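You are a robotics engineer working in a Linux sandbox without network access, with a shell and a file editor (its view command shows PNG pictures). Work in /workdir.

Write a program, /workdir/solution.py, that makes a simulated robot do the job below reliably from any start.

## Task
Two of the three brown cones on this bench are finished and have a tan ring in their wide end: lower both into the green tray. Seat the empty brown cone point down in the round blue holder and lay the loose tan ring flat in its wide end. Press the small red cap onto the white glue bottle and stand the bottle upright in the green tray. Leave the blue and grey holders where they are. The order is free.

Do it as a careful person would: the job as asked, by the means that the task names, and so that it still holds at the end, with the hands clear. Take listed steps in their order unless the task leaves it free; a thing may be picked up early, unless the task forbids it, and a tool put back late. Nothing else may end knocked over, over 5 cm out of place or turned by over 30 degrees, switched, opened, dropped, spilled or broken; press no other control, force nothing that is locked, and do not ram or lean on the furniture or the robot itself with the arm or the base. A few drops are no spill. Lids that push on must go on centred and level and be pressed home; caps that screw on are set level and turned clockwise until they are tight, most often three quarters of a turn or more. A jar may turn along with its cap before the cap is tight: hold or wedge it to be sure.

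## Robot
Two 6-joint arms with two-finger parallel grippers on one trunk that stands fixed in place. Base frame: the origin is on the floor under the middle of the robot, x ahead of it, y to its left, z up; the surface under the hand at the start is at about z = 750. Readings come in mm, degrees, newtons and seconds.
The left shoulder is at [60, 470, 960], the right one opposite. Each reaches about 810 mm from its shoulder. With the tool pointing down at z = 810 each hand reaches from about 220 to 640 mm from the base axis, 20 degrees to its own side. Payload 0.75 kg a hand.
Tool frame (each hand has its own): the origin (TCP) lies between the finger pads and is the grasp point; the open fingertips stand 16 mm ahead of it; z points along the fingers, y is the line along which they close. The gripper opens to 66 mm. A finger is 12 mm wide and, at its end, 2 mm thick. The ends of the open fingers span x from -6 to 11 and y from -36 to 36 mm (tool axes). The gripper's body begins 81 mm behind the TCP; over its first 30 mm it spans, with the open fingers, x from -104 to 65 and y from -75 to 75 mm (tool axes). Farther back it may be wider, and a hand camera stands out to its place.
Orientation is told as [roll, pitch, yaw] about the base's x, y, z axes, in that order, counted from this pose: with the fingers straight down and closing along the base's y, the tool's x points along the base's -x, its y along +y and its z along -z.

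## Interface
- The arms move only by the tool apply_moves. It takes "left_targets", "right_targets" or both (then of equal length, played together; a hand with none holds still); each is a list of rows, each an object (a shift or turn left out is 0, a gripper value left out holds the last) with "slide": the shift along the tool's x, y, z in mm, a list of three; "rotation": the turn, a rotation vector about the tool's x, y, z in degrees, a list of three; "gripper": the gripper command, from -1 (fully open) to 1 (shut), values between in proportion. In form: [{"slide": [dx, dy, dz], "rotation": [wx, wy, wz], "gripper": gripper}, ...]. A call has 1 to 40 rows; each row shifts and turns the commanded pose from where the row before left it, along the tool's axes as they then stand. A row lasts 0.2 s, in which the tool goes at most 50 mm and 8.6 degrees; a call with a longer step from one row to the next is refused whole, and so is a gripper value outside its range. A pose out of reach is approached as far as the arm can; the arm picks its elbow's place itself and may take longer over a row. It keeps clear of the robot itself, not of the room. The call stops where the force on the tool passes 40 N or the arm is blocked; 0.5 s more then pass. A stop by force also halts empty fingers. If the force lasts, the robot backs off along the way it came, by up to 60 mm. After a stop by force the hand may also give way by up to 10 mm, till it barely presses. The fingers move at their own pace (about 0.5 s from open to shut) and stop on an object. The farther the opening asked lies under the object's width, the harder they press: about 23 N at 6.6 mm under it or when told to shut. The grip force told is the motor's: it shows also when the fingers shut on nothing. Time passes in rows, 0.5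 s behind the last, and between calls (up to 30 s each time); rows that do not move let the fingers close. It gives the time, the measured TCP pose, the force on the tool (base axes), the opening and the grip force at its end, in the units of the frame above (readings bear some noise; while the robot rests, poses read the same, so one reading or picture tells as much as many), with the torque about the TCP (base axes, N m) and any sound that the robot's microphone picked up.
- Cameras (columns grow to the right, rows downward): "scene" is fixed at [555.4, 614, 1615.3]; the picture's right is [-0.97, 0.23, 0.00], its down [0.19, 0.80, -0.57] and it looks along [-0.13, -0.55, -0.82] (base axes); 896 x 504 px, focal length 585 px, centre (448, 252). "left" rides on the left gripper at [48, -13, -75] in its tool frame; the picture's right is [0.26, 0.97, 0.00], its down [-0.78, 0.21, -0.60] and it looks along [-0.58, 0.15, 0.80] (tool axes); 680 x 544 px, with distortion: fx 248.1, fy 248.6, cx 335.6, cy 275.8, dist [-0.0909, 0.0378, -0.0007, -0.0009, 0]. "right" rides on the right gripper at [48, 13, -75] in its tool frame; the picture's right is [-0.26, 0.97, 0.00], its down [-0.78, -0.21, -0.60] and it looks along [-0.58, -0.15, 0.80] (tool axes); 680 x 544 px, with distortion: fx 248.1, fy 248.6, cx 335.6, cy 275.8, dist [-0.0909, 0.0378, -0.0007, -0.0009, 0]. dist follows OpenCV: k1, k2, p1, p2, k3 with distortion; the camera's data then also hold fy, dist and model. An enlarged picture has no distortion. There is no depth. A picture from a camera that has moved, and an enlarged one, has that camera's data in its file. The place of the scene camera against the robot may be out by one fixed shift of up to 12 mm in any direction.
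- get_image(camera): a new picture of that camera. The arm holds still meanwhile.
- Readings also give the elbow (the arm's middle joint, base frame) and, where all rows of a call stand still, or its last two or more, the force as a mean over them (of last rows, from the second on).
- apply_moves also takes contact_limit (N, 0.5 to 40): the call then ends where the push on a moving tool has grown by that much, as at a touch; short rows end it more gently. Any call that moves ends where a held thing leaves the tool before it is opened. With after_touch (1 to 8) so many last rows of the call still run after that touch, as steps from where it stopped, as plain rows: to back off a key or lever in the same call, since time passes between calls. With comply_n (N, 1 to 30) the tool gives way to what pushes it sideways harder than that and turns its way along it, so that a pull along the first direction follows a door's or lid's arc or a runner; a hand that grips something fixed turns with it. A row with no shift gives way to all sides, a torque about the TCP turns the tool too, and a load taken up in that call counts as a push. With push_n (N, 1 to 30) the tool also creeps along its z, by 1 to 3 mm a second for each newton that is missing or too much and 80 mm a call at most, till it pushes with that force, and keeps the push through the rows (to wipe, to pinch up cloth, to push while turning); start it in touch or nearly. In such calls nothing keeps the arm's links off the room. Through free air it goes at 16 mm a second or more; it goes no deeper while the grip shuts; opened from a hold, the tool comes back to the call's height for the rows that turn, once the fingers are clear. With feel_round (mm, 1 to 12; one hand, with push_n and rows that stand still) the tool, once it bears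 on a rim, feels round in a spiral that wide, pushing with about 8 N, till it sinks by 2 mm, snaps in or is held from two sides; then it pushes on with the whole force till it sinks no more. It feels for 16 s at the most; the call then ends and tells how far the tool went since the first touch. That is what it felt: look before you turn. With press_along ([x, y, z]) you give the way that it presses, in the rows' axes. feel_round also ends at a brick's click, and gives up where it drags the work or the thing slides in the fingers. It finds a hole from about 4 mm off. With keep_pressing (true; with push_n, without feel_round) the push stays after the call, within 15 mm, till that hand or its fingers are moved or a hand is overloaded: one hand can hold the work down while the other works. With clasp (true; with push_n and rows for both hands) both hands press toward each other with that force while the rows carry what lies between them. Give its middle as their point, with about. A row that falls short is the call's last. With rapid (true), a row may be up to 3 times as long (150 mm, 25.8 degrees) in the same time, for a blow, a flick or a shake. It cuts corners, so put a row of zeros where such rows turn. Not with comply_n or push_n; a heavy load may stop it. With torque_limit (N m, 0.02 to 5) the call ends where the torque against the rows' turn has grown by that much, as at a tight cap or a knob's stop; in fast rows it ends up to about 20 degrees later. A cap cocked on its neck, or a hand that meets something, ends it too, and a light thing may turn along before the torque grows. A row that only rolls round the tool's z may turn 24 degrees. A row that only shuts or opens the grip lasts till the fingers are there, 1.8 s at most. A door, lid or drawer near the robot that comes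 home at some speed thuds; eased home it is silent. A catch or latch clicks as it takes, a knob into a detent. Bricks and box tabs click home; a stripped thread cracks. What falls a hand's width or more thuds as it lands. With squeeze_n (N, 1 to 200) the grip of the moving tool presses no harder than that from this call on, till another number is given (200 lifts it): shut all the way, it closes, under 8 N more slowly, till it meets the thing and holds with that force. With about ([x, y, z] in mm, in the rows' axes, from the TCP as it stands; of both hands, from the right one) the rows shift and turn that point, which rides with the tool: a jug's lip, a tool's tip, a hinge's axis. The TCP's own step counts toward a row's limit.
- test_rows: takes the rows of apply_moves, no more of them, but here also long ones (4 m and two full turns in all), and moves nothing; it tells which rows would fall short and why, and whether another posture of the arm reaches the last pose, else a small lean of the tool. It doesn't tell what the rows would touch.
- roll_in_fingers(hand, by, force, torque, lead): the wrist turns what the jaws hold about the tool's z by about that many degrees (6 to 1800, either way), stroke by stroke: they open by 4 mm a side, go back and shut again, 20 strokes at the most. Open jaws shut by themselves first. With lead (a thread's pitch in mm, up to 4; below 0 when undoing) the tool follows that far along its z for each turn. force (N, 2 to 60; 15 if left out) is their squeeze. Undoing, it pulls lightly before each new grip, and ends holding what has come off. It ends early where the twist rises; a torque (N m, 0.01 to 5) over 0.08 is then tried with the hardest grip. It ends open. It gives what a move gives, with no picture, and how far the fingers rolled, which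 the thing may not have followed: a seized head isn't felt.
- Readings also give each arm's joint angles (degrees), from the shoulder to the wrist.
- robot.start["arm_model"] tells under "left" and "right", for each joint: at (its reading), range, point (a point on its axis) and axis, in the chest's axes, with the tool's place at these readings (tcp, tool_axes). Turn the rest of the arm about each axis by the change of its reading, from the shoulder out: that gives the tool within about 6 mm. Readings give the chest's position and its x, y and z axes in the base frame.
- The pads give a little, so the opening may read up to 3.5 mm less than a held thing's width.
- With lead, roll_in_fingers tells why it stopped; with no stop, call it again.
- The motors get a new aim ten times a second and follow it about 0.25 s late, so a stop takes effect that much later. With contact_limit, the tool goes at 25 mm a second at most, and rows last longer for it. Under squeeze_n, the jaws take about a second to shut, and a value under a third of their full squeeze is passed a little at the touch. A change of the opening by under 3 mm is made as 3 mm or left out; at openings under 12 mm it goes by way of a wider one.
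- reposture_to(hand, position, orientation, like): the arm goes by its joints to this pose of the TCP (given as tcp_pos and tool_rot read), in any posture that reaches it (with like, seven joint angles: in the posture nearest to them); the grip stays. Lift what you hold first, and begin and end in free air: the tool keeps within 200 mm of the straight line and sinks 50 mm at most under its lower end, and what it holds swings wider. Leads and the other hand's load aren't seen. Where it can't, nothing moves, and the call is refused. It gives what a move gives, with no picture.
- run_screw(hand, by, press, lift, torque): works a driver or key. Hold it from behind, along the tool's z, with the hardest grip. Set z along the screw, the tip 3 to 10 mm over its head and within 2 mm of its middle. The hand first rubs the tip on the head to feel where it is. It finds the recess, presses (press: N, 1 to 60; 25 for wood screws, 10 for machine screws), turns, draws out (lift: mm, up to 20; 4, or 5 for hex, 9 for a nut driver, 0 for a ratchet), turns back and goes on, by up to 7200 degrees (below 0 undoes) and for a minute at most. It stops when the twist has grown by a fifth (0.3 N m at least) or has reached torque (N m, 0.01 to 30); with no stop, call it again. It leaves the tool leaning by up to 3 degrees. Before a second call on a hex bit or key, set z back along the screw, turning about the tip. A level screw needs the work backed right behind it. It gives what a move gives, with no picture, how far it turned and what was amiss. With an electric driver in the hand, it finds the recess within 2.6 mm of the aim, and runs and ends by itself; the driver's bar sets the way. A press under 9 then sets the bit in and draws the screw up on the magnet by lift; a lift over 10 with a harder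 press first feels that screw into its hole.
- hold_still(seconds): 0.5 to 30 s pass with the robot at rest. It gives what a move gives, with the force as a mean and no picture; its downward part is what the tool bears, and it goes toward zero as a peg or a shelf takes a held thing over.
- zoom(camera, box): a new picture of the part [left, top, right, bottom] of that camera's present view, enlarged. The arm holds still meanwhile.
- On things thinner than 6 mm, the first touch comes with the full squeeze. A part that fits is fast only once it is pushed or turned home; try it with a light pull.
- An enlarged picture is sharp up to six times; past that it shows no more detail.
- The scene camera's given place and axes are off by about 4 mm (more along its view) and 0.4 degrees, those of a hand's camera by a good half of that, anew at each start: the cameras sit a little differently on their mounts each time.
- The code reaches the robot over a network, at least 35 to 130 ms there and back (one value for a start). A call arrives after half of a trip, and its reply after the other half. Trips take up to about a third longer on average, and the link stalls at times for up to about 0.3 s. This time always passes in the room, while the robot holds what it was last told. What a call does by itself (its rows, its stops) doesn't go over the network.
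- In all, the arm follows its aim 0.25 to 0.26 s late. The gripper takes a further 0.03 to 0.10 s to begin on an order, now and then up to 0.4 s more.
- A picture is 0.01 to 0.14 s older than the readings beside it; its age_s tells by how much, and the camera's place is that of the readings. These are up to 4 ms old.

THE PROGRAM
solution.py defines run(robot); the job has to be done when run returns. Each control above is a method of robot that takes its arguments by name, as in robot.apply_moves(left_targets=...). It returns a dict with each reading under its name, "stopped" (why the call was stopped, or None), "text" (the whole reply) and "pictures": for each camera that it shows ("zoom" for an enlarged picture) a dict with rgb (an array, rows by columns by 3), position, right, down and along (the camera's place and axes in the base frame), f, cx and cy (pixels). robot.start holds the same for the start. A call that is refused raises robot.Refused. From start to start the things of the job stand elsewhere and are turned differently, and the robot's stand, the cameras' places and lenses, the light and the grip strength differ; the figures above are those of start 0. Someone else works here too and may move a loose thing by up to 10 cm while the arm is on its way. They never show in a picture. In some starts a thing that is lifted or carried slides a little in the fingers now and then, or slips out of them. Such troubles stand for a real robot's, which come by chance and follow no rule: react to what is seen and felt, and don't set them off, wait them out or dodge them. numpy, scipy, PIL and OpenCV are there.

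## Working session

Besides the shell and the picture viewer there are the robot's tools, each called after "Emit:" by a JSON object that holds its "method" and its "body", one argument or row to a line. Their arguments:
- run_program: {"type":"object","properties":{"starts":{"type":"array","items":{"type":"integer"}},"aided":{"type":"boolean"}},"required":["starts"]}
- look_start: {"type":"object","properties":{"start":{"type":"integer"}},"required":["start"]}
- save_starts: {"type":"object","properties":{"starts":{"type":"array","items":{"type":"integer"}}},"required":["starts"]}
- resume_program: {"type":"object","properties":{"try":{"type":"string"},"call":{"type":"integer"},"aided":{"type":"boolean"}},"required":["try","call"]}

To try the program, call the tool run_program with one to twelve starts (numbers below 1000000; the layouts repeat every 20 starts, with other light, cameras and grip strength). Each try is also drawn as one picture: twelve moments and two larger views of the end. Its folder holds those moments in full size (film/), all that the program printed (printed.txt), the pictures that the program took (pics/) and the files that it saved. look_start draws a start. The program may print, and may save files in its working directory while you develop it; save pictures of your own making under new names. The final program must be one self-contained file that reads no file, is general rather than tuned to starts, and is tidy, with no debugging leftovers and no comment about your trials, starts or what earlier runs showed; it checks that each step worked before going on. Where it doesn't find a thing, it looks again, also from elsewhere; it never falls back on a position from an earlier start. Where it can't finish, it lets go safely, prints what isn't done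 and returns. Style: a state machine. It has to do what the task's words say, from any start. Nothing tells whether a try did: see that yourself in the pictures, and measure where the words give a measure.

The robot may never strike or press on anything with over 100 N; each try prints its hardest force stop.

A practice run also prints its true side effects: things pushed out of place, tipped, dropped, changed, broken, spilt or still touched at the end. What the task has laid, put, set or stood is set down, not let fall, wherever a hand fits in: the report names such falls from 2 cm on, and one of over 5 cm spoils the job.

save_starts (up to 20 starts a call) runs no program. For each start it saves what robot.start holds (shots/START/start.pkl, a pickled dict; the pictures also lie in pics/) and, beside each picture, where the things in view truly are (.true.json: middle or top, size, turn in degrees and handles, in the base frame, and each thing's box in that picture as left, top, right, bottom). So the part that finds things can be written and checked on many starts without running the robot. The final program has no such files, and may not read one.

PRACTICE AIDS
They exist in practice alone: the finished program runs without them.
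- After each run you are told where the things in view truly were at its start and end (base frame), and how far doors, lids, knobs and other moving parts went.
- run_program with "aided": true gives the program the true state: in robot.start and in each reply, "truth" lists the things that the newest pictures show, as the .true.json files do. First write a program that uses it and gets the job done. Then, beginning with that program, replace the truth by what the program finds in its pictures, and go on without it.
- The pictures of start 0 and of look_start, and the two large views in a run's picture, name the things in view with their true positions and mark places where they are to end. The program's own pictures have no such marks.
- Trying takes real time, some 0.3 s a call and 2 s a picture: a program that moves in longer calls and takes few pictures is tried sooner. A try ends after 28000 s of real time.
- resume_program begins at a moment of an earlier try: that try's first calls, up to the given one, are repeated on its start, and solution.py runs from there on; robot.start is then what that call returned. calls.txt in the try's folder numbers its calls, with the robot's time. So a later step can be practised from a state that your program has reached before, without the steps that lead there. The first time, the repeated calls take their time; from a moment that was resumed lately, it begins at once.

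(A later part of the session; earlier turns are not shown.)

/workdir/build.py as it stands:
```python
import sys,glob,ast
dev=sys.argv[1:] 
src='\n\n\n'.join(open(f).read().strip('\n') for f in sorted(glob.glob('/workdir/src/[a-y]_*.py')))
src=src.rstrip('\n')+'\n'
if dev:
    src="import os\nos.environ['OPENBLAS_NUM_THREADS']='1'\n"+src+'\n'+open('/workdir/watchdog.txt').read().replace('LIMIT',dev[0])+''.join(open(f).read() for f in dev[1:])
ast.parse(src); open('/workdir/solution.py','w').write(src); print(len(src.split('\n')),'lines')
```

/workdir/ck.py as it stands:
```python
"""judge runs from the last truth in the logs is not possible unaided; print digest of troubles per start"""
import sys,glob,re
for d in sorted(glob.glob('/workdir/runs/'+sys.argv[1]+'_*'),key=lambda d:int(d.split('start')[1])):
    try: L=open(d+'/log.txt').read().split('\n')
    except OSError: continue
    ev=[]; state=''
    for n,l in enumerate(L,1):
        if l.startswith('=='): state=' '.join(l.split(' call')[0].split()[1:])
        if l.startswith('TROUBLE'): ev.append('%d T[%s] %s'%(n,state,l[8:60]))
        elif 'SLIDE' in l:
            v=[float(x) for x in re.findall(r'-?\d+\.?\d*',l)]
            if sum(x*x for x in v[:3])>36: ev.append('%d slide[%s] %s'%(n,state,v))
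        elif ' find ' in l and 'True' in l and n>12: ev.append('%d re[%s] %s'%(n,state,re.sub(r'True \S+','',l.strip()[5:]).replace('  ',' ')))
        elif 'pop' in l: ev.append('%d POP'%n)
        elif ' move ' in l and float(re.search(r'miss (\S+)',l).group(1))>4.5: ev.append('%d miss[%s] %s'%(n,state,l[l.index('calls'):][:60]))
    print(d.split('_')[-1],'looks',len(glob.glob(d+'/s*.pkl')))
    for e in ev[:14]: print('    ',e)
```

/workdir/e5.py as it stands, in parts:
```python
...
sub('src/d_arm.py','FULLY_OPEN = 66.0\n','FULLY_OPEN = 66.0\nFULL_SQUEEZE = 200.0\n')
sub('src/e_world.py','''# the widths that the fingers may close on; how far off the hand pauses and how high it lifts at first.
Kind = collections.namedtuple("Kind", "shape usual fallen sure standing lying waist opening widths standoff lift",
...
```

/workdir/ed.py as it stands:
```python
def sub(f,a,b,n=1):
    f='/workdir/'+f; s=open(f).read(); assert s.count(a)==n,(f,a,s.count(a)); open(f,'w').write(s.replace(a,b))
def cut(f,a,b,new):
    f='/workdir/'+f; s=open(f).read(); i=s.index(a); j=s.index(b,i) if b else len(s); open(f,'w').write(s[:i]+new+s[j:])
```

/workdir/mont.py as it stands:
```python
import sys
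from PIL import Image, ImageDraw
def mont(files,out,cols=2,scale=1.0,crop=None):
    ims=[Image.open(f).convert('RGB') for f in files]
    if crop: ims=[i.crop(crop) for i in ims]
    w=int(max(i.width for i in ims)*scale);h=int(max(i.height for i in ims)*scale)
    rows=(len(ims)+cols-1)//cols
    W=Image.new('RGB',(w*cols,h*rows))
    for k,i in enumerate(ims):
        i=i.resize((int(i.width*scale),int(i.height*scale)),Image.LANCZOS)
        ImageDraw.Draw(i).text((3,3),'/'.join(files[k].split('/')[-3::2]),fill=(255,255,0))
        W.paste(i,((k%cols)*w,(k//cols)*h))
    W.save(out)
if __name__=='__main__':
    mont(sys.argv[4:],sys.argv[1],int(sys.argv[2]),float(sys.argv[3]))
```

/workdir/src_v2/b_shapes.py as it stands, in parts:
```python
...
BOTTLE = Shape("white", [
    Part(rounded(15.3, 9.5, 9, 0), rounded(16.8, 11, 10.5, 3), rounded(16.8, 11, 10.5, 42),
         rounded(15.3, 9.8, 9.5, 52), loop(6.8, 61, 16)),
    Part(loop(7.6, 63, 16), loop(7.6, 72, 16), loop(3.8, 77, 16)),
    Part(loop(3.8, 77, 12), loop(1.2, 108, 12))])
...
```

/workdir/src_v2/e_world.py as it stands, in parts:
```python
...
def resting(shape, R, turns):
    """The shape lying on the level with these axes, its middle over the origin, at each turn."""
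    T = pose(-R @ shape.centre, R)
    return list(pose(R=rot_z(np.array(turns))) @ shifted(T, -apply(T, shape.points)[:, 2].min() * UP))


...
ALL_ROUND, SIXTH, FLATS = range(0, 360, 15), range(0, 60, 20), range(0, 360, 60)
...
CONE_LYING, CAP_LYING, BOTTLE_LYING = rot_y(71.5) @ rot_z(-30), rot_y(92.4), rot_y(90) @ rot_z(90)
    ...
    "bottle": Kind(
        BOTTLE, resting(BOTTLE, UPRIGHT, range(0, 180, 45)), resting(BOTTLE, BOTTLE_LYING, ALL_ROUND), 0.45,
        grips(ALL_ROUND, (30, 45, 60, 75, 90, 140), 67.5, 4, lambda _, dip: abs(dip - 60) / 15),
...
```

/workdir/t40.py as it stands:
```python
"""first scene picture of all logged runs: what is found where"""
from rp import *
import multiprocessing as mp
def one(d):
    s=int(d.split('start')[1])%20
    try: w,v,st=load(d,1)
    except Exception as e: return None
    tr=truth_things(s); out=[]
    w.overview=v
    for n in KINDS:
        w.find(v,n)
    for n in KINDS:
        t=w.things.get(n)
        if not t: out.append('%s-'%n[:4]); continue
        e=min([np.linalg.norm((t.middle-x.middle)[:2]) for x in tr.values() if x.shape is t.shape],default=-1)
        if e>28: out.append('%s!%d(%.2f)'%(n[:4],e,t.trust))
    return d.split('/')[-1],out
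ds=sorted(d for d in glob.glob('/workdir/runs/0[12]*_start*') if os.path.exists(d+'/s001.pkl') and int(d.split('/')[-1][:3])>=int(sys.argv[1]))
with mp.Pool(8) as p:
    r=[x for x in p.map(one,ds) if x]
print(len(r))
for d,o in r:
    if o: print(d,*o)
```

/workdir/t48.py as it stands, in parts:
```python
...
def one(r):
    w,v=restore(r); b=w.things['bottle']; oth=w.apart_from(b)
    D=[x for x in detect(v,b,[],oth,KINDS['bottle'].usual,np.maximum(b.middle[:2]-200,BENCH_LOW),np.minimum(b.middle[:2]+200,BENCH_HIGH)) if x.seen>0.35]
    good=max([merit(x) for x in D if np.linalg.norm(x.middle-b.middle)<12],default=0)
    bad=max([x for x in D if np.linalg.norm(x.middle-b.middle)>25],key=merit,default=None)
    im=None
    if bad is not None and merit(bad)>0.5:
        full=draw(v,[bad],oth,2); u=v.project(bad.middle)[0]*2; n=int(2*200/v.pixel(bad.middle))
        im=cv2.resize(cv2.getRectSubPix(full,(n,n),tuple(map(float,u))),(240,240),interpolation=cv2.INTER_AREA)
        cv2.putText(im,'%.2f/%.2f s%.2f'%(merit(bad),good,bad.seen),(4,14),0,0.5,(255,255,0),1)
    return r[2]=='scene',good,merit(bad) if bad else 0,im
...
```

View /workdir/pics/m.png

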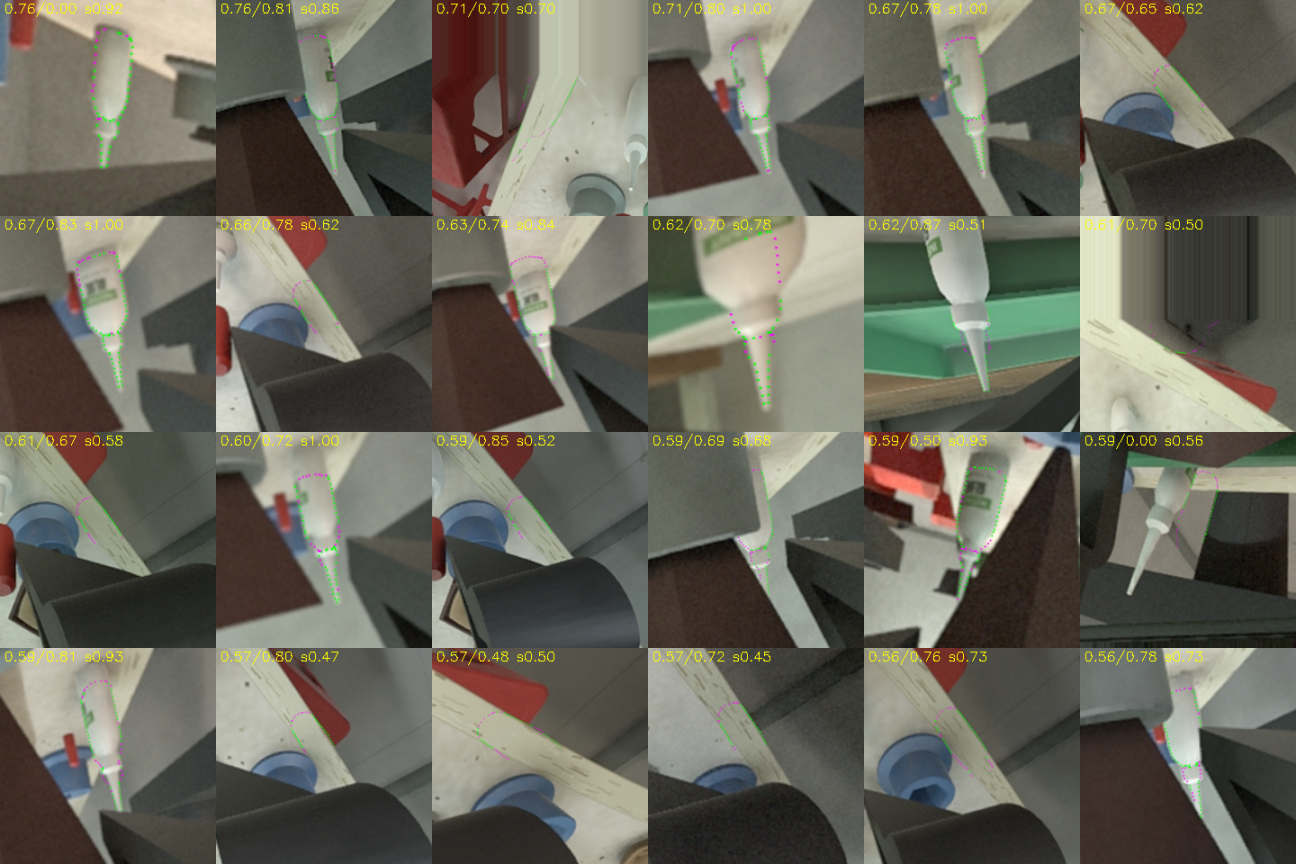

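```bash
cd /workdir; sed -i "s/KINDS\['bottle'\].usual/KINDS['bottle'].fallen/; s/good=max.*/good=0/; s/if np.linalg.norm(x.middle-b.middle)>25\]/if np.linalg.norm(x.middle-b.middle)>0]/" t48.py; time timeout 560 python t48.py
```

```text
False 129 [0. 0. 0. 0.] [0.41 0.56 0.83] [(0.45, np.float64(0.0), np.float64(0.33)), (0.5, np.float64(0.0), np.float64(0.18)), (0.55, np.float64(0.0), np.float64(0.11)), (0.6, np.float64(0.0), np.float64(0.06))]
True 37 [0. 0. 0. 0.] [0.42 0.65 0.68] [(0.45, np.float64(0.0), np.float64(0.32)), (0.5, np.float64(0.0), np.float64(0.27)), (0.55, np.float64(0.0), np.float64(0.19)), (0.6, np.float64(0.0), np.float64(0.16))]
real	1m20.363s
user	2m37.649s
sys	0m0.435s
```

View /workdir/pics/m.png

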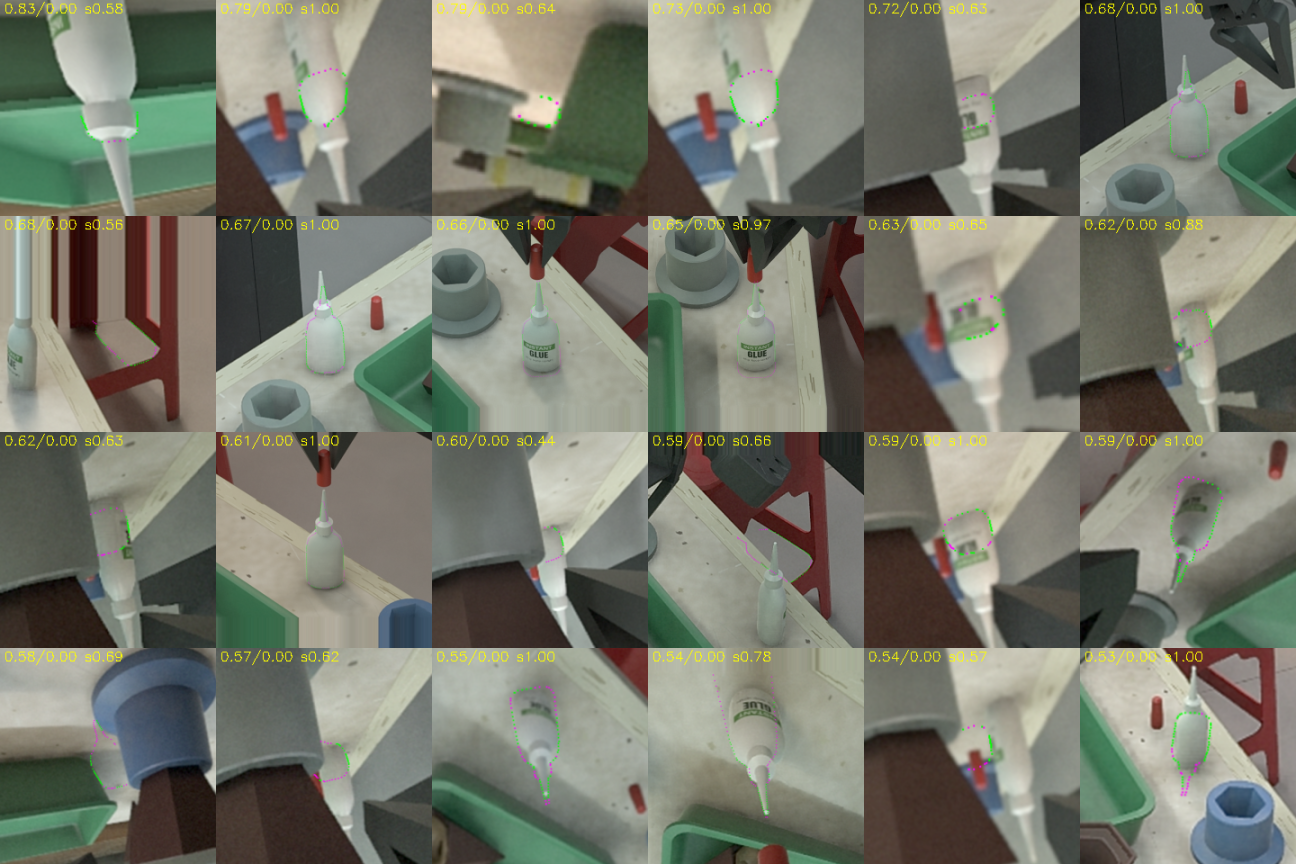

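```bash
cd /workdir; python - <<'E'
from ed import *
sub('src/e_world.py','resting(BOTTLE, BOTTLE_LYING, ALL_ROUND), 0.45,','resting(BOTTLE, BOTTLE_LYING, ALL_ROUND), 0.55,')
E
sed -i 's/mp.Pool(8)/mp.Pool(2)/' t40.py; time timeout 570 python t40.py 21
```

```text
62
022_start12 cap!614(0.79)
022_start19 tray!33(0.66)
023_start1354 cap-
023_start1373 seco!28(0.90) cap-
023_start1385 cap-
023_start1390 grey-
023_start1404 cap-
024_start56 cap-
024_start60 bott-
024_start61 cap!614(0.83)
025_start69 bott-
025_start70 cap!117(0.74)
025_start74 cap-
025_start75 bott!81(0.61)
025_start79 bott-
026_start1180 cap-
026_start1181 cap-
026_start1182 cap-
026_start1183 grey- cap-
026_start1189 bott-
026_start1191 bott-
028_start80 cap!278(0.73)
028_start81 cap-
028_start91 blue- empt- cap-[ WARN:0@59.684] global loadsave.cpp:275 findDecoder imread_('/workdir/runs/027_start72/pics/000_scene.png'): can't open/read file: check file path/integrity

real	1m11.720s
user	2m20.949s
sys	0m0.524s
```

```bash
cd /workdir; python build.py 2400 dev_log.py; timeout 400 python d2.py 19 0 | tail -1
```

```text
2114 lines
  right 0.4|tr 0.7 0.91 2.7|bl 0.4 1.00 2.3|gr 0.7 0.89 1.6|fi 1.0 0.86 2.6|se 0.0 0.00 1.8|em 0.8 0.91 1.8|ri 0.0 0.00 0.8|bo 1.0 0.56 2.1
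```

Emit:
{"method": "run_program", "body": {
  "starts": [92,93,94,95,96,97,98,99,100,101,102,103]
}}

```text
start 92: the program ran to its end; ended at 340 s after 177 calls; force stops 0; side effects: none; picture: runs/029_start92/film.png
truly, at the start (base frame, mm): finished cone middle [355.0, 168.0, 804.0], turned -90.0 degrees; green packing tray middle [570.0, 18.0, 775.0], turned -90.0 degrees; finished cone middle [400.0, -172.0, 804.0], turned -90.0 degrees; brown cone middle [635.0, 237.0, 799.0], turned 94.0 degrees; blue cone holder top [355.0, 168.0, 755.0], turned -90.0 degrees; tan ring middle [349.0, 270.0, 758.0], turned 103.0 degrees; glue bottle middle [341.0, -2.0, 804.0], turned -112.0 degrees; green packing tray top [570.0, 18.0, 754.0], turned -90.0 degrees; cone holder middle [400.0, -172.0, 776.0], turned -90.0 degrees; glue bottle cap middle [350.0, 70.0, 767.0], turned -90.0 degrees; cone holder middle [355.0, 168.0, 776.0], turned -90.0 degrees; marker pen middle [650.0, -232.0, 759.0], turned -90.0 degrees
truly, at the end (base frame, mm): finished cone middle [548.0, 43.0, 772.0], turned 27.0 degrees; green packing tray middle [570.0, 18.0, 775.0], turned -90.0 degrees; finished cone middle [511.0, -26.0, 772.0], turned 93.0 degrees; brown cone middle [352.0, 166.0, 804.0], turned 32.0 degrees; blue cone holder top [352.0, 166.0, 755.0], turned -88.0 degrees; tan ring middle [352.0, 166.0, 845.0], turned -148.0 degrees; glue bottle middle [629.0, -64.0, 808.0], turned -159.0 degrees; green packing tray top [570.0, 18.0, 754.0], turned -90.0 degrees; cone holder middle [352.0, 166.0, 776.0], turned -88.0 degrees; cone holder middle [402.0, -174.0, 776.0], turned -90.0 degrees
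The job is done.

start 93: the program ran to its end; ended at 348 s after 192 calls; force stops 0; side effects: none; picture: runs/029_start93/film.png
truly, at the start (base frame, mm): finished cone middle [405.0, -9.0, 804.0], turned -90.0 degrees; green packing tray middle [667.0, -147.0, 775.0], turned -86.0 degrees; finished cone middle [450.0, -349.0, 804.0], turned -90.0 degrees; brown cone middle [525.0, 48.0, 799.0], turned 14.0 degrees; blue cone holder top [405.0, -9.0, 755.0], turned -90.0 degrees; tan ring middle [390.0, 196.0, 758.0], turned 135.0 degrees; glue bottle middle [425.0, -248.0, 804.0], turned 137.0 degrees; green packing tray top [667.0, -147.0, 754.0], turned -86.0 degrees; cone holder middle [450.0, -349.0, 776.0], turned -90.0 degrees; cone holder middle [405.0, -9.0, 776.0], turned -90.0 degrees; glue bottle cap middle [400.0, -80.0, 767.0], turned -90.0 degrees; marker pen middle [700.0, -409.0, 759.0], turned -90.0 degrees
truly, at the end (base frame, mm): finished cone middle [718.0, -134.0, 772.0], turned -15.0 degrees; green packing tray middle [667.0, -147.0, 775.0], turned -86.0 degrees; finished cone middle [619.0, -202.0, 772.0], turned 26.0 degrees; brown cone middle [403.0, -10.0, 804.0], turned -30.0 degrees; blue cone holder top [404.0, -10.0, 755.0], turned -90.0 degrees; tan ring middle [404.0, -10.0, 846.0], turned -30.0 degrees; glue bottle middle [563.0, -93.0, 808.0], turned 92.0 degrees; green packing tray top [667.0, -147.0, 754.0], turned -86.0 degrees; cone holder middle [449.0, -349.0, 776.0], turned -90.0 degrees; cone holder middle [404.0, -10.0, 776.0], turned -90.0 degrees
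The job is done.

start 94: the program ran to its end; ended at 589 s after 295 calls; force stops 0; side effects: none; picture: runs/029_start94/film.png
truly, at the start (base frame, mm): finished cone middle [355.0, 167.0, 804.0], turned -90.0 degrees; green packing tray middle [570.0, 17.0, 775.0], turned -90.0 degrees; finished cone middle [400.0, -173.0, 804.0], turned -90.0 degrees; brown cone middle [541.0, 254.0, 799.0], turned -177.0 degrees; blue cone holder top [355.0, 167.0, 755.0], turned -90.0 degrees; tan ring middle [327.0, 286.0, 758.0], turned -162.0 degrees; glue bottle middle [332.0, 17.0, 804.0], turned 33.0 degrees; green packing tray top [570.0, 17.0, 754.0], turned -90.0 degrees; cone holder middle [400.0, -173.0, 776.0], turned -90.0 degrees; glue bottle cap middle [350.0, 70.0, 767.0], turned -90.0 degrees; cone holder middle [355.0, 167.0, 776.0], turned -90.0 degrees
truly, at the end (base frame, mm): finished cone middle [546.0, 39.0, 772.0], turned 27.0 degrees; green packing tray middle [568.0, 19.0, 775.0], turned -90.0 degrees; finished cone middle [549.0, 242.0, 800.0], turned -48.0 degrees; brown cone middle [355.0, 167.0, 804.0], turned 151.0 degrees; blue cone holder top [355.0, 167.0, 755.0], turned -89.0 degrees; tan ring middle [355.0, 166.0, 845.0], turned 91.0 degrees; glue bottle middle [468.0, -42.0, 808.0], turned 20.0 degrees; green packing tray top [568.0, 19.0, 754.0], turned -90.0 degrees; cone holder middle [355.0, 167.0, 776.0], turned -89.0 degrees; cone holder middle [401.0, -173.0, 776.0], turned -91.0 degrees; glue bottle cap middle [468.0, -42.0, 849.0], turned -91.0 degrees
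carry: stopped: stopped in row 19 (right hand): the held thing left the tool; the commanded pose is now the measured one
lower: the second cone has slid in the fingers
approach: the second cone has moved
approach: the second cone has moved
approach: the second cone has moved
Not done: a finished cone is not in the tray

start 95: the program ran to its end; ended at 318 s after 172 calls; force stops 0; side effects: none; picture: runs/029_start95/film.png
truly, at the start (base frame, mm): finished cone middle [405.0, 49.0, 804.0], turned -90.0 degrees; green packing tray middle [620.0, -101.0, 775.0], turned -90.0 degrees; finished cone middle [450.0, -291.0, 804.0], turned -90.0 degrees; brown cone middle [561.0, 96.0, 799.0], turned -24.0 degrees; blue cone holder top [405.0, 49.0, 755.0], turned -90.0 degrees; tan ring middle [523.0, 227.0, 758.0], turned -167.0 degrees; glue bottle middle [393.0, -68.0, 804.0], turned 17.0 degrees; green packing tray top [620.0, -101.0, 754.0], turned -90.0 degrees; cone holder middle [405.0, 49.0, 776.0], turned -90.0 degrees; glue bottle cap middle [400.0, -130.0, 767.0], turned -90.0 degrees; cone holder middle [450.0, -291.0, 776.0], turned -90.0 degrees
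truly, at the end (base frame, mm): finished cone middle [577.0, -63.0, 772.0], turned 61.0 degrees; green packing tray middle [620.0, -101.0, 775.0], turned -90.0 degrees; finished cone middle [600.0, -147.0, 772.0], turned -180.0 degrees; brown cone middle [405.0, 49.0, 804.0], turned -30.0 degrees; blue cone holder top [405.0, 49.0, 755.0], turned -90.0 degrees; tan ring middle [405.0, 49.0, 845.0], turned -150.0 degrees; glue bottle middle [520.0, -181.0, 808.0], turned 15.0 degrees; green packing tray top [620.0, -101.0, 754.0], turned -90.0 degrees; cone holder middle [449.0, -291.0, 776.0], turned -90.0 degrees; glue bottle cap middle [520.0, -181.0, 849.0], turned -108.0 degrees; cone holder middle [405.0, 49.0, 776.0], turned -90.0 degrees
The job is done.

start 96: the program ran to its end; ended at 322 s after 170 calls; force stops 0; side effects: none; picture: runs/029_start96/film.png
truly, at the start (base frame, mm): finished cone middle [405.0, 48.0, 804.0], turned -90.0 degrees; green packing tray middle [620.0, -102.0, 775.0], turned -90.0 degrees; finished cone middle [450.0, -292.0, 804.0], turned -90.0 degrees; brown cone middle [589.0, 148.0, 799.0], turned 6.0 degrees; blue cone holder top [405.0, 48.0, 755.0], turned -90.0 degrees; tan ring middle [461.0, 285.0, 758.0], turned -58.0 degrees; glue bottle middle [406.0, -200.0, 804.0], turned -148.0 degrees; green packing tray top [620.0, -102.0, 754.0], turned -90.0 degrees; cone holder middle [405.0, 48.0, 776.0], turned -90.0 degrees; glue bottle cap middle [400.0, -130.0, 767.0], turned -90.0 degrees; cone holder middle [450.0, -292.0, 776.0], turned -90.0 degrees
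truly, at the end (base frame, mm): finished cone middle [595.0, -67.0, 772.0], turned -77.0 degrees; green packing tray middle [620.0, -102.0, 775.0], turned -90.0 degrees; finished cone middle [552.0, -174.0, 772.0], turned 21.0 degrees; brown cone middle [404.0, 46.0, 804.0], turned -30.0 degrees; blue cone holder top [404.0, 46.0, 755.0], turned -90.0 degrees; tan ring middle [404.0, 45.0, 845.0], turned -90.0 degrees; glue bottle middle [659.0, -160.0, 808.0], turned 85.0 degrees; green packing tray top [620.0, -102.0, 754.0], turned -90.0 degrees; cone holder middle [450.0, -292.0, 776.0], turned -90.0 degrees; cone holder middle [404.0, 46.0, 776.0], turned -90.0 degrees
The job is done.

start 97: the program ran to its end; ended at 323 s after 168 calls; force stops 0; side effects: none; picture: runs/029_start97/film.png
truly, at the start (base frame, mm): finished cone middle [355.0, 166.0, 804.0], turned -90.0 degrees; green packing tray middle [570.0, 16.0, 775.0], turned -90.0 degrees; finished cone middle [400.0, -174.0, 804.0], turned -90.0 degrees; brown cone middle [630.0, 207.0, 799.0], turned -105.0 degrees; blue cone holder top [355.0, 166.0, 755.0], turned -90.0 degrees; tan ring middle [518.0, 274.0, 758.0], turned 171.0 degrees; glue bottle middle [362.0, -62.0, 804.0], turned 133.0 degrees; green packing tray top [570.0, 16.0, 754.0], turned -90.0 degrees; cone holder middle [400.0, -174.0, 776.0], turned -90.0 degrees; glue bottle cap middle [350.0, 70.0, 767.0], turned -90.0 degrees; cone holder middle [355.0, 166.0, 776.0], turned -90.0 degrees; marker pen middle [650.0, -234.0, 759.0], turned -90.0 degrees
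truly, at the end (base frame, mm): finished cone middle [544.0, 43.0, 772.0], turned -1.0 degrees; green packing tray middle [570.0, 16.0, 775.0], turned -90.0 degrees; finished cone middle [500.0, -58.0, 772.0], turned -104.0 degrees; brown cone middle [355.0, 166.0, 804.0], turned -150.0 degrees; blue cone holder top [355.0, 166.0, 755.0], turned -90.0 degrees; tan ring middle [355.0, 166.0, 845.0], turned 150.0 degrees; glue bottle middle [608.0, -46.0, 808.0], turned -163.0 degrees; green packing tray top [570.0, 16.0, 754.0], turned -90.0 degrees; cone holder middle [355.0, 166.0, 776.0], turned -90.0 degrees; cone holder middle [399.0, -175.0, 776.0], turned -89.0 degrees
truly, parts that move: drill quill slides from 0 (shut) to 46 (open) mm: -0 at the start, -0 to -0 on the way, -0 at the end; drill chuck turns from 0 (shut) to 360 (open) degrees: 0 at the start, 0 to 0 on the way, 0 at the end
The job is done.

start 98: the program ran to its end; ended at 328 s after 176 calls; force stops 0; side effects: finished cone was dropped, not set down; picture: runs/029_start98/film.png
truly, at the start (base frame, mm): finished cone middle [374.0, 50.0, 804.0], turned -90.0 degrees; green packing tray middle [589.0, -100.0, 775.0], turned -90.0 degrees; finished cone middle [419.0, -290.0, 804.0], turned -90.0 degrees; brown cone middle [525.0, 157.0, 799.0], turned -128.0 degrees; blue cone holder top [374.0, 50.0, 755.0], turned -90.0 degrees; tan ring middle [416.0, 296.0, 758.0], turned 102.0 degrees; glue bottle middle [378.0, -125.0, 804.0], turned 121.0 degrees; green packing tray top [589.0, -100.0, 754.0], turned -90.0 degrees; cone holder middle [374.0, 50.0, 776.0], turned -90.0 degrees; glue bottle cap middle [400.0, -180.0, 767.0], turned -90.0 degrees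; cone holder middle [419.0, -290.0, 776.0], turned -90.0 degrees
truly, at the end (base frame, mm): finished cone middle [667.0, -12.0, 772.0], turned 110.0 degrees; green packing tray middle [590.0, -99.0, 775.0], turned -90.0 degrees; finished cone middle [565.0, -83.0, 772.0], turned -165.0 degrees; brown cone middle [375.0, 50.0, 804.0], turned 150.0 degrees; blue cone holder top [375.0, 50.0, 755.0], turned -90.0 degrees; tan ring middle [375.0, 50.0, 845.0], turned 90.0 degrees; glue bottle middle [489.0, -158.0, 808.0], turned 112.0 degrees; green packing tray top [590.0, -99.0, 754.0], turned -90.0 degrees; cone holder middle [418.0, -291.0, 776.0], turned -90.0 degrees; glue bottle cap middle [489.0, -158.0, 849.0], turned -95.0 degrees; cone holder middle [375.0, 50.0, 776.0], turned -90.0 degrees
carry: stopped: stopped in row 23 (right hand): the held thing left the tool; the commanded pose is now the measured one
The job is done.

start 99: the program ran to its end; ended at 353 s after 197 calls; force stops 0; side effects: none; picture: runs/029_start99/film.png
truly, at the start (base frame, mm): finished cone middle [405.0, 65.0, 804.0], turned -90.0 degrees; green packing tray middle [620.0, -85.0, 775.0], turned -90.0 degrees; finished cone middle [450.0, -275.0, 804.0], turned -90.0 degrees; brown cone middle [674.0, 119.0, 799.0], turned -123.0 degrees; blue cone holder top [405.0, 65.0, 755.0], turned -90.0 degrees; tan ring middle [509.0, 225.0, 758.0], turned -170.0 degrees; glue bottle middle [380.0, -59.0, 804.0], turned -46.0 degrees; green packing tray top [620.0, -85.0, 754.0], turned -90.0 degrees; cone holder middle [405.0, 65.0, 776.0], turned -90.0 degrees; glue bottle cap middle [400.0, -130.0, 767.0], turned -90.0 degrees; cone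 holder middle [450.0, -275.0, 776.0], turned -90.0 degrees
truly, at the end (base frame, mm): finished cone middle [616.0, -52.0, 772.0], turned 41.0 degrees; green packing tray middle [620.0, -85.0, 775.0], turned -90.0 degrees; finished cone middle [556.0, -130.0, 772.0], turned 64.0 degrees; brown cone middle [406.0, 64.0, 804.0], turned -149.0 degrees; blue cone holder top [406.0, 64.0, 755.0], turned -89.0 degrees; tan ring middle [406.0, 63.0, 845.0], turned -149.0 degrees; glue bottle middle [520.0, -44.0, 808.0], turned -76.0 degrees; green packing tray top [620.0, -85.0, 754.0], turned -90.0 degrees; cone holder middle [450.0, -276.0, 776.0], turned -90.0 degrees; cone holder middle [406.0, 64.0, 776.0], turned -89.0 degrees; glue bottle cap middle [520.0, -44.0, 849.0], turned -122.0 degrees
lower: the bottle has moved
The job is done.

start 100: the program ran to its end; ended at 333 s after 178 calls; force stops 0; side effects: none; picture: runs/029_start100/film.png
truly, at the start (base frame, mm): finished cone middle [405.0, 243.0, 804.0], turned -90.0 degrees; green packing tray middle [620.0, 93.0, 775.0], turned -90.0 degrees; finished cone middle [450.0, -97.0, 804.0], turned -90.0 degrees; brown cone middle [636.0, 342.0, 799.0], turned -153.0 degrees; blue cone holder top [405.0, 243.0, 755.0], turned -90.0 degrees; tan ring middle [374.0, 381.0, 758.0], turned -14.0 degrees; glue bottle middle [395.0, -4.0, 804.0], turned 101.0 degrees; green packing tray top [620.0, 93.0, 754.0], turned -90.0 degrees; cone holder middle [450.0, -97.0, 776.0], turned -90.0 degrees; glue bottle cap middle [400.0, -180.0, 767.0], turned -90.0 degrees; cone holder middle [405.0, 243.0, 776.0], turned -90.0 degrees; marker pen middle [700.0, -157.0, 759.0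], turned -90.0 degrees
truly, at the end (base frame, mm): finished cone middle [600.0, 116.0, 772.0], turned 29.0 degrees; green packing tray middle [620.0, 93.0, 775.0], turned -90.0 degrees; finished cone middle [539.0, 127.0, 772.0], turned -171.0 degrees; brown cone middle [405.0, 242.0, 804.0], turned 150.0 degrees; blue cone holder top [405.0, 242.0, 755.0], turned -90.0 degrees; tan ring middle [405.0, 242.0, 845.0], turned -30.0 degrees; glue bottle middle [521.0, 54.0, 808.0], turned 140.0 degrees; green packing tray top [620.0, 93.0, 754.0], turned -90.0 degrees; cone holder middle [405.0, 242.0, 776.0], turned -90.0 degrees; cone holder middle [450.0, -97.0, 776.0], turned -90.0 degrees; glue bottle cap middle [521.0, 54.0, 849.0], turned -60.0 degrees
carry: stopped: stopped in row 13 (left hand): the held thing left the tool; the commanded pose is now the measured one
The job is done.

start 101: the program ran to its end; ended at 330 s after 178 calls; force stops 0; side effects: none; picture: runs/029_start101/film.png
truly, at the start (base frame, mm): finished cone middle [355.0, 148.0, 804.0], turned -90.0 degrees; green packing tray middle [570.0, -2.0, 775.0], turned -90.0 degrees; finished cone middle [400.0, -192.0, 804.0], turned -90.0 degrees; brown cone middle [610.0, 248.0, 799.0], turned 163.0 degrees; blue cone holder top [355.0, 148.0, 755.0], turned -90.0 degrees; tan ring middle [399.0, 305.0, 758.0], turned -82.0 degrees; glue bottle middle [335.0, -43.0, 804.0], turned 91.0 degrees; green packing tray top [570.0, -2.0, 754.0], turned -90.0 degrees; glue bottle cap middle [350.0, 70.0, 767.0], turned -90.0 degrees; cone holder middle [400.0, -192.0, 776.0], turned -90.0 degrees; cone holder middle [355.0, 148.0, 776.0], turned -90.0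 degrees
truly, at the end (base frame, mm): finished cone middle [546.0, 22.0, 772.0], turned 13.0 degrees; green packing tray middle [570.0, -2.0, 775.0], turned -90.0 degrees; finished cone middle [499.0, -76.0, 772.0], turned -103.0 degrees; brown cone middle [354.0, 148.0, 804.0], turned 90.0 degrees; blue cone holder top [354.0, 148.0, 755.0], turned -90.0 degrees; tan ring middle [354.0, 148.0, 845.0], turned -90.0 degrees; glue bottle middle [611.0, -80.0, 808.0], turned 1.0 degrees; green packing tray top [570.0, -2.0, 754.0], turned -90.0 degrees; cone holder middle [354.0, 148.0, 776.0], turned -90.0 degrees; cone holder middle [397.0, -193.0, 776.0], turned -90.0 degrees
truly, parts that move: drill quill slides from 0 (shut) to 46 (open) mm: -0 at the start, -0 to -0 on the way, -0 at the end; drill chuck turns from 0 (shut) to 360 (open) degrees: 0 at the start, 0 to 0 on the way, 0 at the end
The job is done.

start 102: the program ran to its end; ended at 354 s after 188 calls; force stops 0; side effects: none; picture: runs/029_start102/film.png
truly, at the start (base frame, mm): finished cone middle [375.0, 50.0, 804.0], turned -90.0 degrees; green packing tray middle [590.0, -100.0, 775.0], turned -90.0 degrees; finished cone middle [420.0, -290.0, 804.0], turned -90.0 degrees; brown cone middle [661.0, 100.0, 799.0], turned -93.0 degrees; blue cone holder top [375.0, 50.0, 755.0], turned -90.0 degrees; tan ring middle [419.0, 186.0, 758.0], turned -63.0 degrees; glue bottle middle [406.0, -74.0, 804.0], turned -22.0 degrees; green packing tray top [590.0, -100.0, 754.0], turned -90.0 degrees; cone holder middle [375.0, 50.0, 776.0], turned -90.0 degrees; glue bottle cap middle [400.0, -180.0, 767.0], turned -90.0 degrees; cone holder middle [420.0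, -290.0, 776.0], turned -90.0 degrees
truly, at the end (base frame, mm): finished cone middle [606.0, -88.0, 772.0], turned 31.0 degrees; green packing tray middle [590.0, -100.0, 775.0], turned -90.0 degrees; finished cone middle [529.0, -142.0, 772.0], turned 64.0 degrees; brown cone middle [375.0, 57.0, 804.0], turned -149.0 degrees; blue cone holder top [375.0, 57.0, 755.0], turned -89.0 degrees; tan ring middle [375.0, 57.0, 845.0], turned 91.0 degrees; glue bottle middle [490.0, -39.0, 808.0], turned 7.0 degrees; green packing tray top [590.0, -100.0, 754.0], turned -90.0 degrees; cone holder middle [419.0, -290.0, 776.0], turned -90.0 degrees; cone holder middle [375.0, 57.0, 776.0], turned -89.0 degrees; glue bottle cap middle [490.0, -39.0, 849.0], turned -27.0 degrees
lower: the empty cone has slid in the fingers
The job is done.

start 103: the program ran to its end; ended at 364 s after 190 calls; force stops 0; side effects: none; picture: runs/029_start103/film.png
truly, at the start (base frame, mm): finished cone middle [405.0, 16.0, 804.0], turned -90.0 degrees; green packing tray middle [620.0, -134.0, 775.0], turned -90.0 degrees; finished cone middle [450.0, -324.0, 804.0], turned -90.0 degrees; brown cone middle [497.0, 139.0, 799.0], turned -68.0 degrees; blue cone holder top [405.0, 16.0, 755.0], turned -90.0 degrees; tan ring middle [384.0, 232.0, 758.0], turned 37.0 degrees; glue bottle middle [400.0, -219.0, 804.0], turned -179.0 degrees; green packing tray top [620.0, -134.0, 754.0], turned -90.0 degrees; glue bottle cap middle [400.0, -80.0, 767.0], turned -90.0 degrees; cone holder middle [450.0, -324.0, 776.0], turned -90.0 degrees; cone holder middle [405.0, 16.0, 776.0], turned -90.0 degrees
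truly, at the end (base frame, mm): finished cone middle [594.0, -96.0, 772.0], turned 58.0 degrees; green packing tray middle [620.0, -134.0, 775.0], turned -90.0 degrees; finished cone middle [600.0, -176.0, 772.0], turned -179.0 degrees; brown cone middle [405.0, 15.0, 804.0], turned -150.0 degrees; blue cone holder top [406.0, 15.0, 755.0], turned -90.0 degrees; tan ring middle [406.0, 14.0, 845.0], turned -150.0 degrees; glue bottle middle [521.0, -214.0, 808.0], turned -168.0 degrees; green packing tray top [620.0, -134.0, 754.0], turned -90.0 degrees; glue bottle cap middle [521.0, -214.0, 849.0], turned -85.0 degrees; cone holder middle [450.0, -324.0, 776.0], turned -90.0 degrees; cone holder middle [406.0, 15.0, 776.0], turned -90.0 degrees
The job is done.
```

```bash
cd /workdir; python ck.py 029; cat lg.py; cat am.py; cat dev_log.py
```

```text
start92 looks 49
start93 looks 54
     24 re[survey None] cap 0.90 [400.2 -88.8 766.8]
     67 re[check first cone] first cone 0.76 [ 721.4 -138.1 771.3]
     166 slide[carry bottle] [14.0, -0.0, 24.5, 0.1, 0.5, 0.8]
start94 looks 76
     27 re[survey None] bottle 0.69 [324.4 18. 804. ]
     57 miss[lower first cone] calls 32..32 miss 4.8 [-3.1  1.8 -3.   0.2  0.4  0.1] F [-1.
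     89 T[carry second cone] stopped: stopped in row 19 (right hand): the held th
     96 re[survey second cone] second cone 0.90 [462.1 87.7 802.8]
     270 slide[carry second cone] [1.7, 0.2, 6.3, 5.7, -2.4, -5.8]
     278 T[lower second cone] the second cone has slid in the fingers
     302 re[approach second cone] second cone 0.82 [390.2 279.5 798.8]
     305 T[approach second cone] the second cone has moved
     323 re[approach second cone] second cone 0.90 [391.1 273.1 798.8]
     326 T[approach second cone] the second cone has moved
     343 re[approach second cone] second cone 0.90 [384.1 267.3 798.8]
     346 T[approach second cone] the second cone has moved
start95 looks 49
start96 looks 50
start97 looks 49
     20 re[survey None] cap 0.90 [350.4 78.3 766.8]
start98 looks 51
     52 T[carry first cone] stopped: stopped in row 23 (right hand): the held th
     59 re[survey first cone] first cone 0.90 [668.9 -8.5 771.5]
     88 miss[lower second cone] calls 60..60 miss 4.9 [-2.1 -1.8 -3.9 -0.3  0.4  0.1] F [-10
start99 looks 60
     22 re[survey None] second cone 0.72 [ 443.6 -280.4 798.7]
     33 re[survey None] grey holder 0.74 [ 441.1 -281.1 775. ]
     105 re[lower second cone] bottle 0.66 [372.2 -65.7 804. ]
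     108 T[lower second cone] the bottle has moved
start100 looks 49
     126 miss[lower bottle] calls 88..88 miss 6.5 [-0.3 -2.8 -5.8 -0.3  0.3 -0.3] F [ 5.
     188 T[carry ring] stopped: stopped in row 13 (left hand): the held thi
     195 re[survey ring] ring 0.90 [407.2 241.8 847.3]
start101 looks 49
start102 looks 56
     39 re[survey None] first cone 0.88 [385.7 43.9 802.7]
     209 slide[lower empty cone] [-0.7, -0.9, 13.4, -1.6, 0.2, -4.9]
     212 T[lower empty cone] the empty cone has slid in the fingers
start103 looks 51
import sys,glob,re
d=glob.glob(f'/workdir/runs/{int(sys.argv[1]):03d}_start{sys.argv[2]}')[0]
ls=open(d+'/log.txt').read().split('\n')
if len(sys.argv)==3:
    for k,l in enumerate(ls):
        if re.match(r'(== (survey|approach|put_back|finish|give_up|nudge)|TROUBLE|  SLIDE|   !!|  find .* True)',l) and k>11: print(k,l[:170])
else:
    for k in range(int(sys.argv[3]),min(len(ls),int(sys.argv[4]))):
        l=ls[k]
        if len(sys.argv)>5 and re.match(sys.argv[5],l): continue
        print(k,re.sub(r' +',' ',l)[:230])
import sys,glob
from mont import mont
d=glob.glob(f'/workdir/runs/{int(sys.argv[1]):03d}_start{sys.argv[2]}')[0]; ks=[int(k) for k in sys.argv[5:]]
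fs=[f'{d}/a{k:03d}.jpg' for k in ks] or sorted(glob.glob(d+'/a*.jpg'))
from PIL import Image, ImageDraw
ims=[Image.open(f) for f in fs]; cols=int(sys.argv[3]); sc=float(sys.argv[4]); w,h=int(680*sc),int(430*sc)
W=Image.new('RGB',(w*cols,h*((len(ims)+cols-1)//cols)))
for k,(f,i) in enumerate(zip(fs,ims)):
    i=i.crop((0,0,680,430)) if i.width==680 else i.crop((50,0,847,504))
    i=i.resize((w,h),Image.LANCZOS); ImageDraw.Draw(i).text((3,3),f[-7:-4],fill=(255,255,0)); W.paste(i,((k%cols)*w,(k//cols)*h))
W.save('/workdir/pics/m.png')


import pickle,time,io
np.set_printoptions(precision=1,suppress=True,linewidth=200)
_LOG=open('log.txt','w'); _N=[0]; _T0=time.time(); _LAST={}
def L(*a): print(*a,file=_LOG,flush=True)
_SHAPES={k:v for k,v in list(globals().items()) if isinstance(v,Shape)}
for _s in (1,-1): _SHAPES['BLADES%d'%_s]=BLADES[_s]; _SHAPES['KNUCKLES%d'%_s]=KNUCKLES[_s]
def _plain(w,view):
    def ref(b): return None if b is None else ('arm',b.side) if isinstance(b,Arm) else ('thing',b.name)
    def own(o):
        if o is w.scene: return ('scene',)
        for h,a in w.arms.items():
            if o is a.camera: return ('camera',h)
        return ref(o)
    return dict(cov=w.belief.covariance.astype(np.float64),spans=[(own(o),s.start,s.stop) for o,s in w.belief.spans.items()],scene=w.scene.local,
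        arms={h:dict(q=a.q,errors=a.errors,opening=a.opening,held=a.held and a.held.name,camera=a.camera.local) for h,a in w.arms.items()},
        things={n:dict(local=t.local,carrier=ref(t.carrier),wit=t.witnesses) for n,t in w.things.items()},
        cam=view.camera.carrier.side if view.camera.carrier else 'scene',meta=view.meta,truth=_LAST.get('truth'))
def _doubt(self,body,other):
    m=(np.linalg.inv(lever(body.middle))@(self.levers(body)-self.levers(other)))[:3]; return np.sqrt(np.linalg.eigvalsh(m@self.covariance@m.T)[-1])
Belief.doubt=_doubt
_vinit=View.__init__
def _vi(self,picture,*a,**k): _vinit(self,picture,*a,**k); self.meta={k:v for k,v in picture.items() if k!='rgb'}
View.__init__=_vi
_TN={CONE:('finished cone','brown cone'),RING:('tan ring',),CAP:('glue bottle cap',),BOTTLE:('glue bottle',),TRAY:('green packing tray',),BLUE_HOLDER:('cone holder',),GREY_HOLDER:('cone holder',)}
def _err(t):
    c=[x for x in _LAST.get('truth') or [] if x['name'] in _TN[t.shape] and 'centre' in x]
    if not c: return ''
    x=min(c,key=lambda x:np.linalg.norm(t.middle-x['centre'])); return ' e%s t%d/%d'%(np.round(t.middle-x['centre']).astype(int),tilt(t.T),x['tilt'])
_look=World.look
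def _lk(w,view,wanted=None):
    _N[0]+=1; st=_plain(w,view); pickle.dump(st,open('s%03d.pkl'%_N[0],'wb')); cv2.imwrite('s%03d.png'%_N[0],view.rgb[...,::-1])
    t0=time.time(); r=_look(w,view,wanted); job=_LAST['job']
    L(' look %d %s %.1fs'%(_N[0],st['cam'],time.time()-t0),' | '.join('%s %.1f %.2f%s'%(n[:4],t.seen,t.quality,_err(t) if t in (job.thing,job.host) else '') for n,t in w.things.items() if t.seen>0.1 or t in (job.thing,job.host)),'MOVED' if r else '',[t.name for t in r] or '')
    a=view.camera.carrier
    if a and job.thing: L('     errors',a.errors,'in tool',apply(inverse(a.T),job.thing.middle),'axis',(a.T[:3,:3].T@job.thing.T[:3,2]*100).round(),'doubt %.1f'%w.belief.doubt(job.thing,job.host if a.held else a))
    im=(255*(view.rgb/255.)**0.7).astype(np.uint8); al=list(w.things.values())+view.blinds
    for t in list(w.things.values())+[b for b in view.blinds if b.name=='finger' and b.carrier is a]:
        if not view.covers(t): continue
        o=Outline(view,t,al)
        if o.count<1: continue
        off,ww=o.measure(4)
        for uv,d,k in zip(o.uv,off,ww):
            x,y=np.round(uv).astype(int); im[max(y,0):y+2,max(x,0):x+2]=(0,255,0) if k>0.4 and abs(d)<1.5 else (255,0,255)
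    cv2.imwrite('a%03d.jpg'%_N[0],im[...,::-1])
    return r
World.look=_lk
_find=World.find
def _fd(w,view,name,near=None):
    t0=time.time(); r=_find(w,view,name,near); t=w.things.get(name)
    L('  find',name,r,'%.1fs'%(time.time()-t0),*(('%.2f'%t.trust,t.middle,_err(t)) if r else ())); return r
World.find=_fd
_fs=World.follow_slide
def _fsl(w,view,t):
    T=t.local; _fs(w,view,t)
    if t.local is not T: L('  SLIDE',apply(t.local,t.centre)-apply(T,t.centre),difference(t.local,T)[3:])
World.follow_slide=_fsl
class _Rob:
    def __init__(s,r): s._r=r; s.start=r.start; s.Refused=r.Refused; s.n=0
    def __getattr__(s,k):
        f=getattr(s._r,k)
        def g(**a):
            r=f(**a); s.n+=1
            if 'truth' in r and r.get('pictures'): _LAST['truth']=r['truth']
            if 't' in r: _LAST['t']=r['t']
            if k in('apply_moves','reposture_to'):
                tx=r['text']
                odd=[l for l in tx.split('\n') if not l.startswith(('t:','left_','right_','chest','left joints allow','right joints allow'))]
                if r['stopped'] or odd: L('   !!',s.n,k,r['stopped'],' / '.join(odd)[:300],r.get('heard'))
            return r
        return g
_note=Arm.note
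def _nt(a,reply): _note(a,reply); a.reply=reply
Arm.note=_nt
_move=Arm.move
def _mv(a,T,pace=20,tolerance=np.inf):
    n=a.robot.n; r=_move(a,T,pace,tolerance); L('   move %s calls %d..%d miss %.1f'%(T[:3,3],n+1,a.robot.n,r),difference(a.T,T),'F',np.array(a.reply[a.side+'_force'])); return r
Arm.move=_mv
_probe=Arm.probe
def _pb(a,T):
    r=_probe(a,T); L('   probe call %d short %.1f'%(a.robot.n,r),difference(a.T,T),'F',np.array(a.reply[a.side+'_force'])); return r
Arm.probe=_pb
_grip=Arm.grip
def _gp(a,o,*k): _grip(a,o,*k); L('   grip',o,'->',a.opening,a.reply[a.side+'_gripper_force'])
Arm.grip=_gp
_press=Arm.press
def _pr(a,T,*x,**k):
    send=a.send
    def sd(*y,**z): send(*y,**z); L('    press',a.robot.n,difference(a.T,T),'cmd',a.command-a.q,'F',np.array(a.reply[a.side+'_force']),a.opening)
    a.send=sd
    try: return _press(a,T,*x,**k)
    finally: del a.send
Arm.press=_pr
def _wrap(name):
    f=getattr(Job,name)
    def g(self):
        L('==',name,self.thing and self.thing.name,'call',self.world.robot.n,'t',_LAST.get('t'),'real %d'%(time.time()-_T0))
        try: r=f(self)
        except Trouble as e: L('TROUBLE',e); raise
        way=self.pick if name=='choose' and r==self.approach else self.place if name=='carry' else None
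        if way: L('   way',self.thing.name,self.arm.side,'%.1f'%way.cost,way.q.round())
        return r
    g.__name__=name; setattr(Job,name,g)
for _n in 'survey choose approach centre grip carry lower thread press release check recover finish put_back nudge give_up review'.split():
    if hasattr(Job,_n): _wrap(_n)
def run(robot):
    job=Job(_Rob(robot)); _LAST['job']=job; job.run()
```

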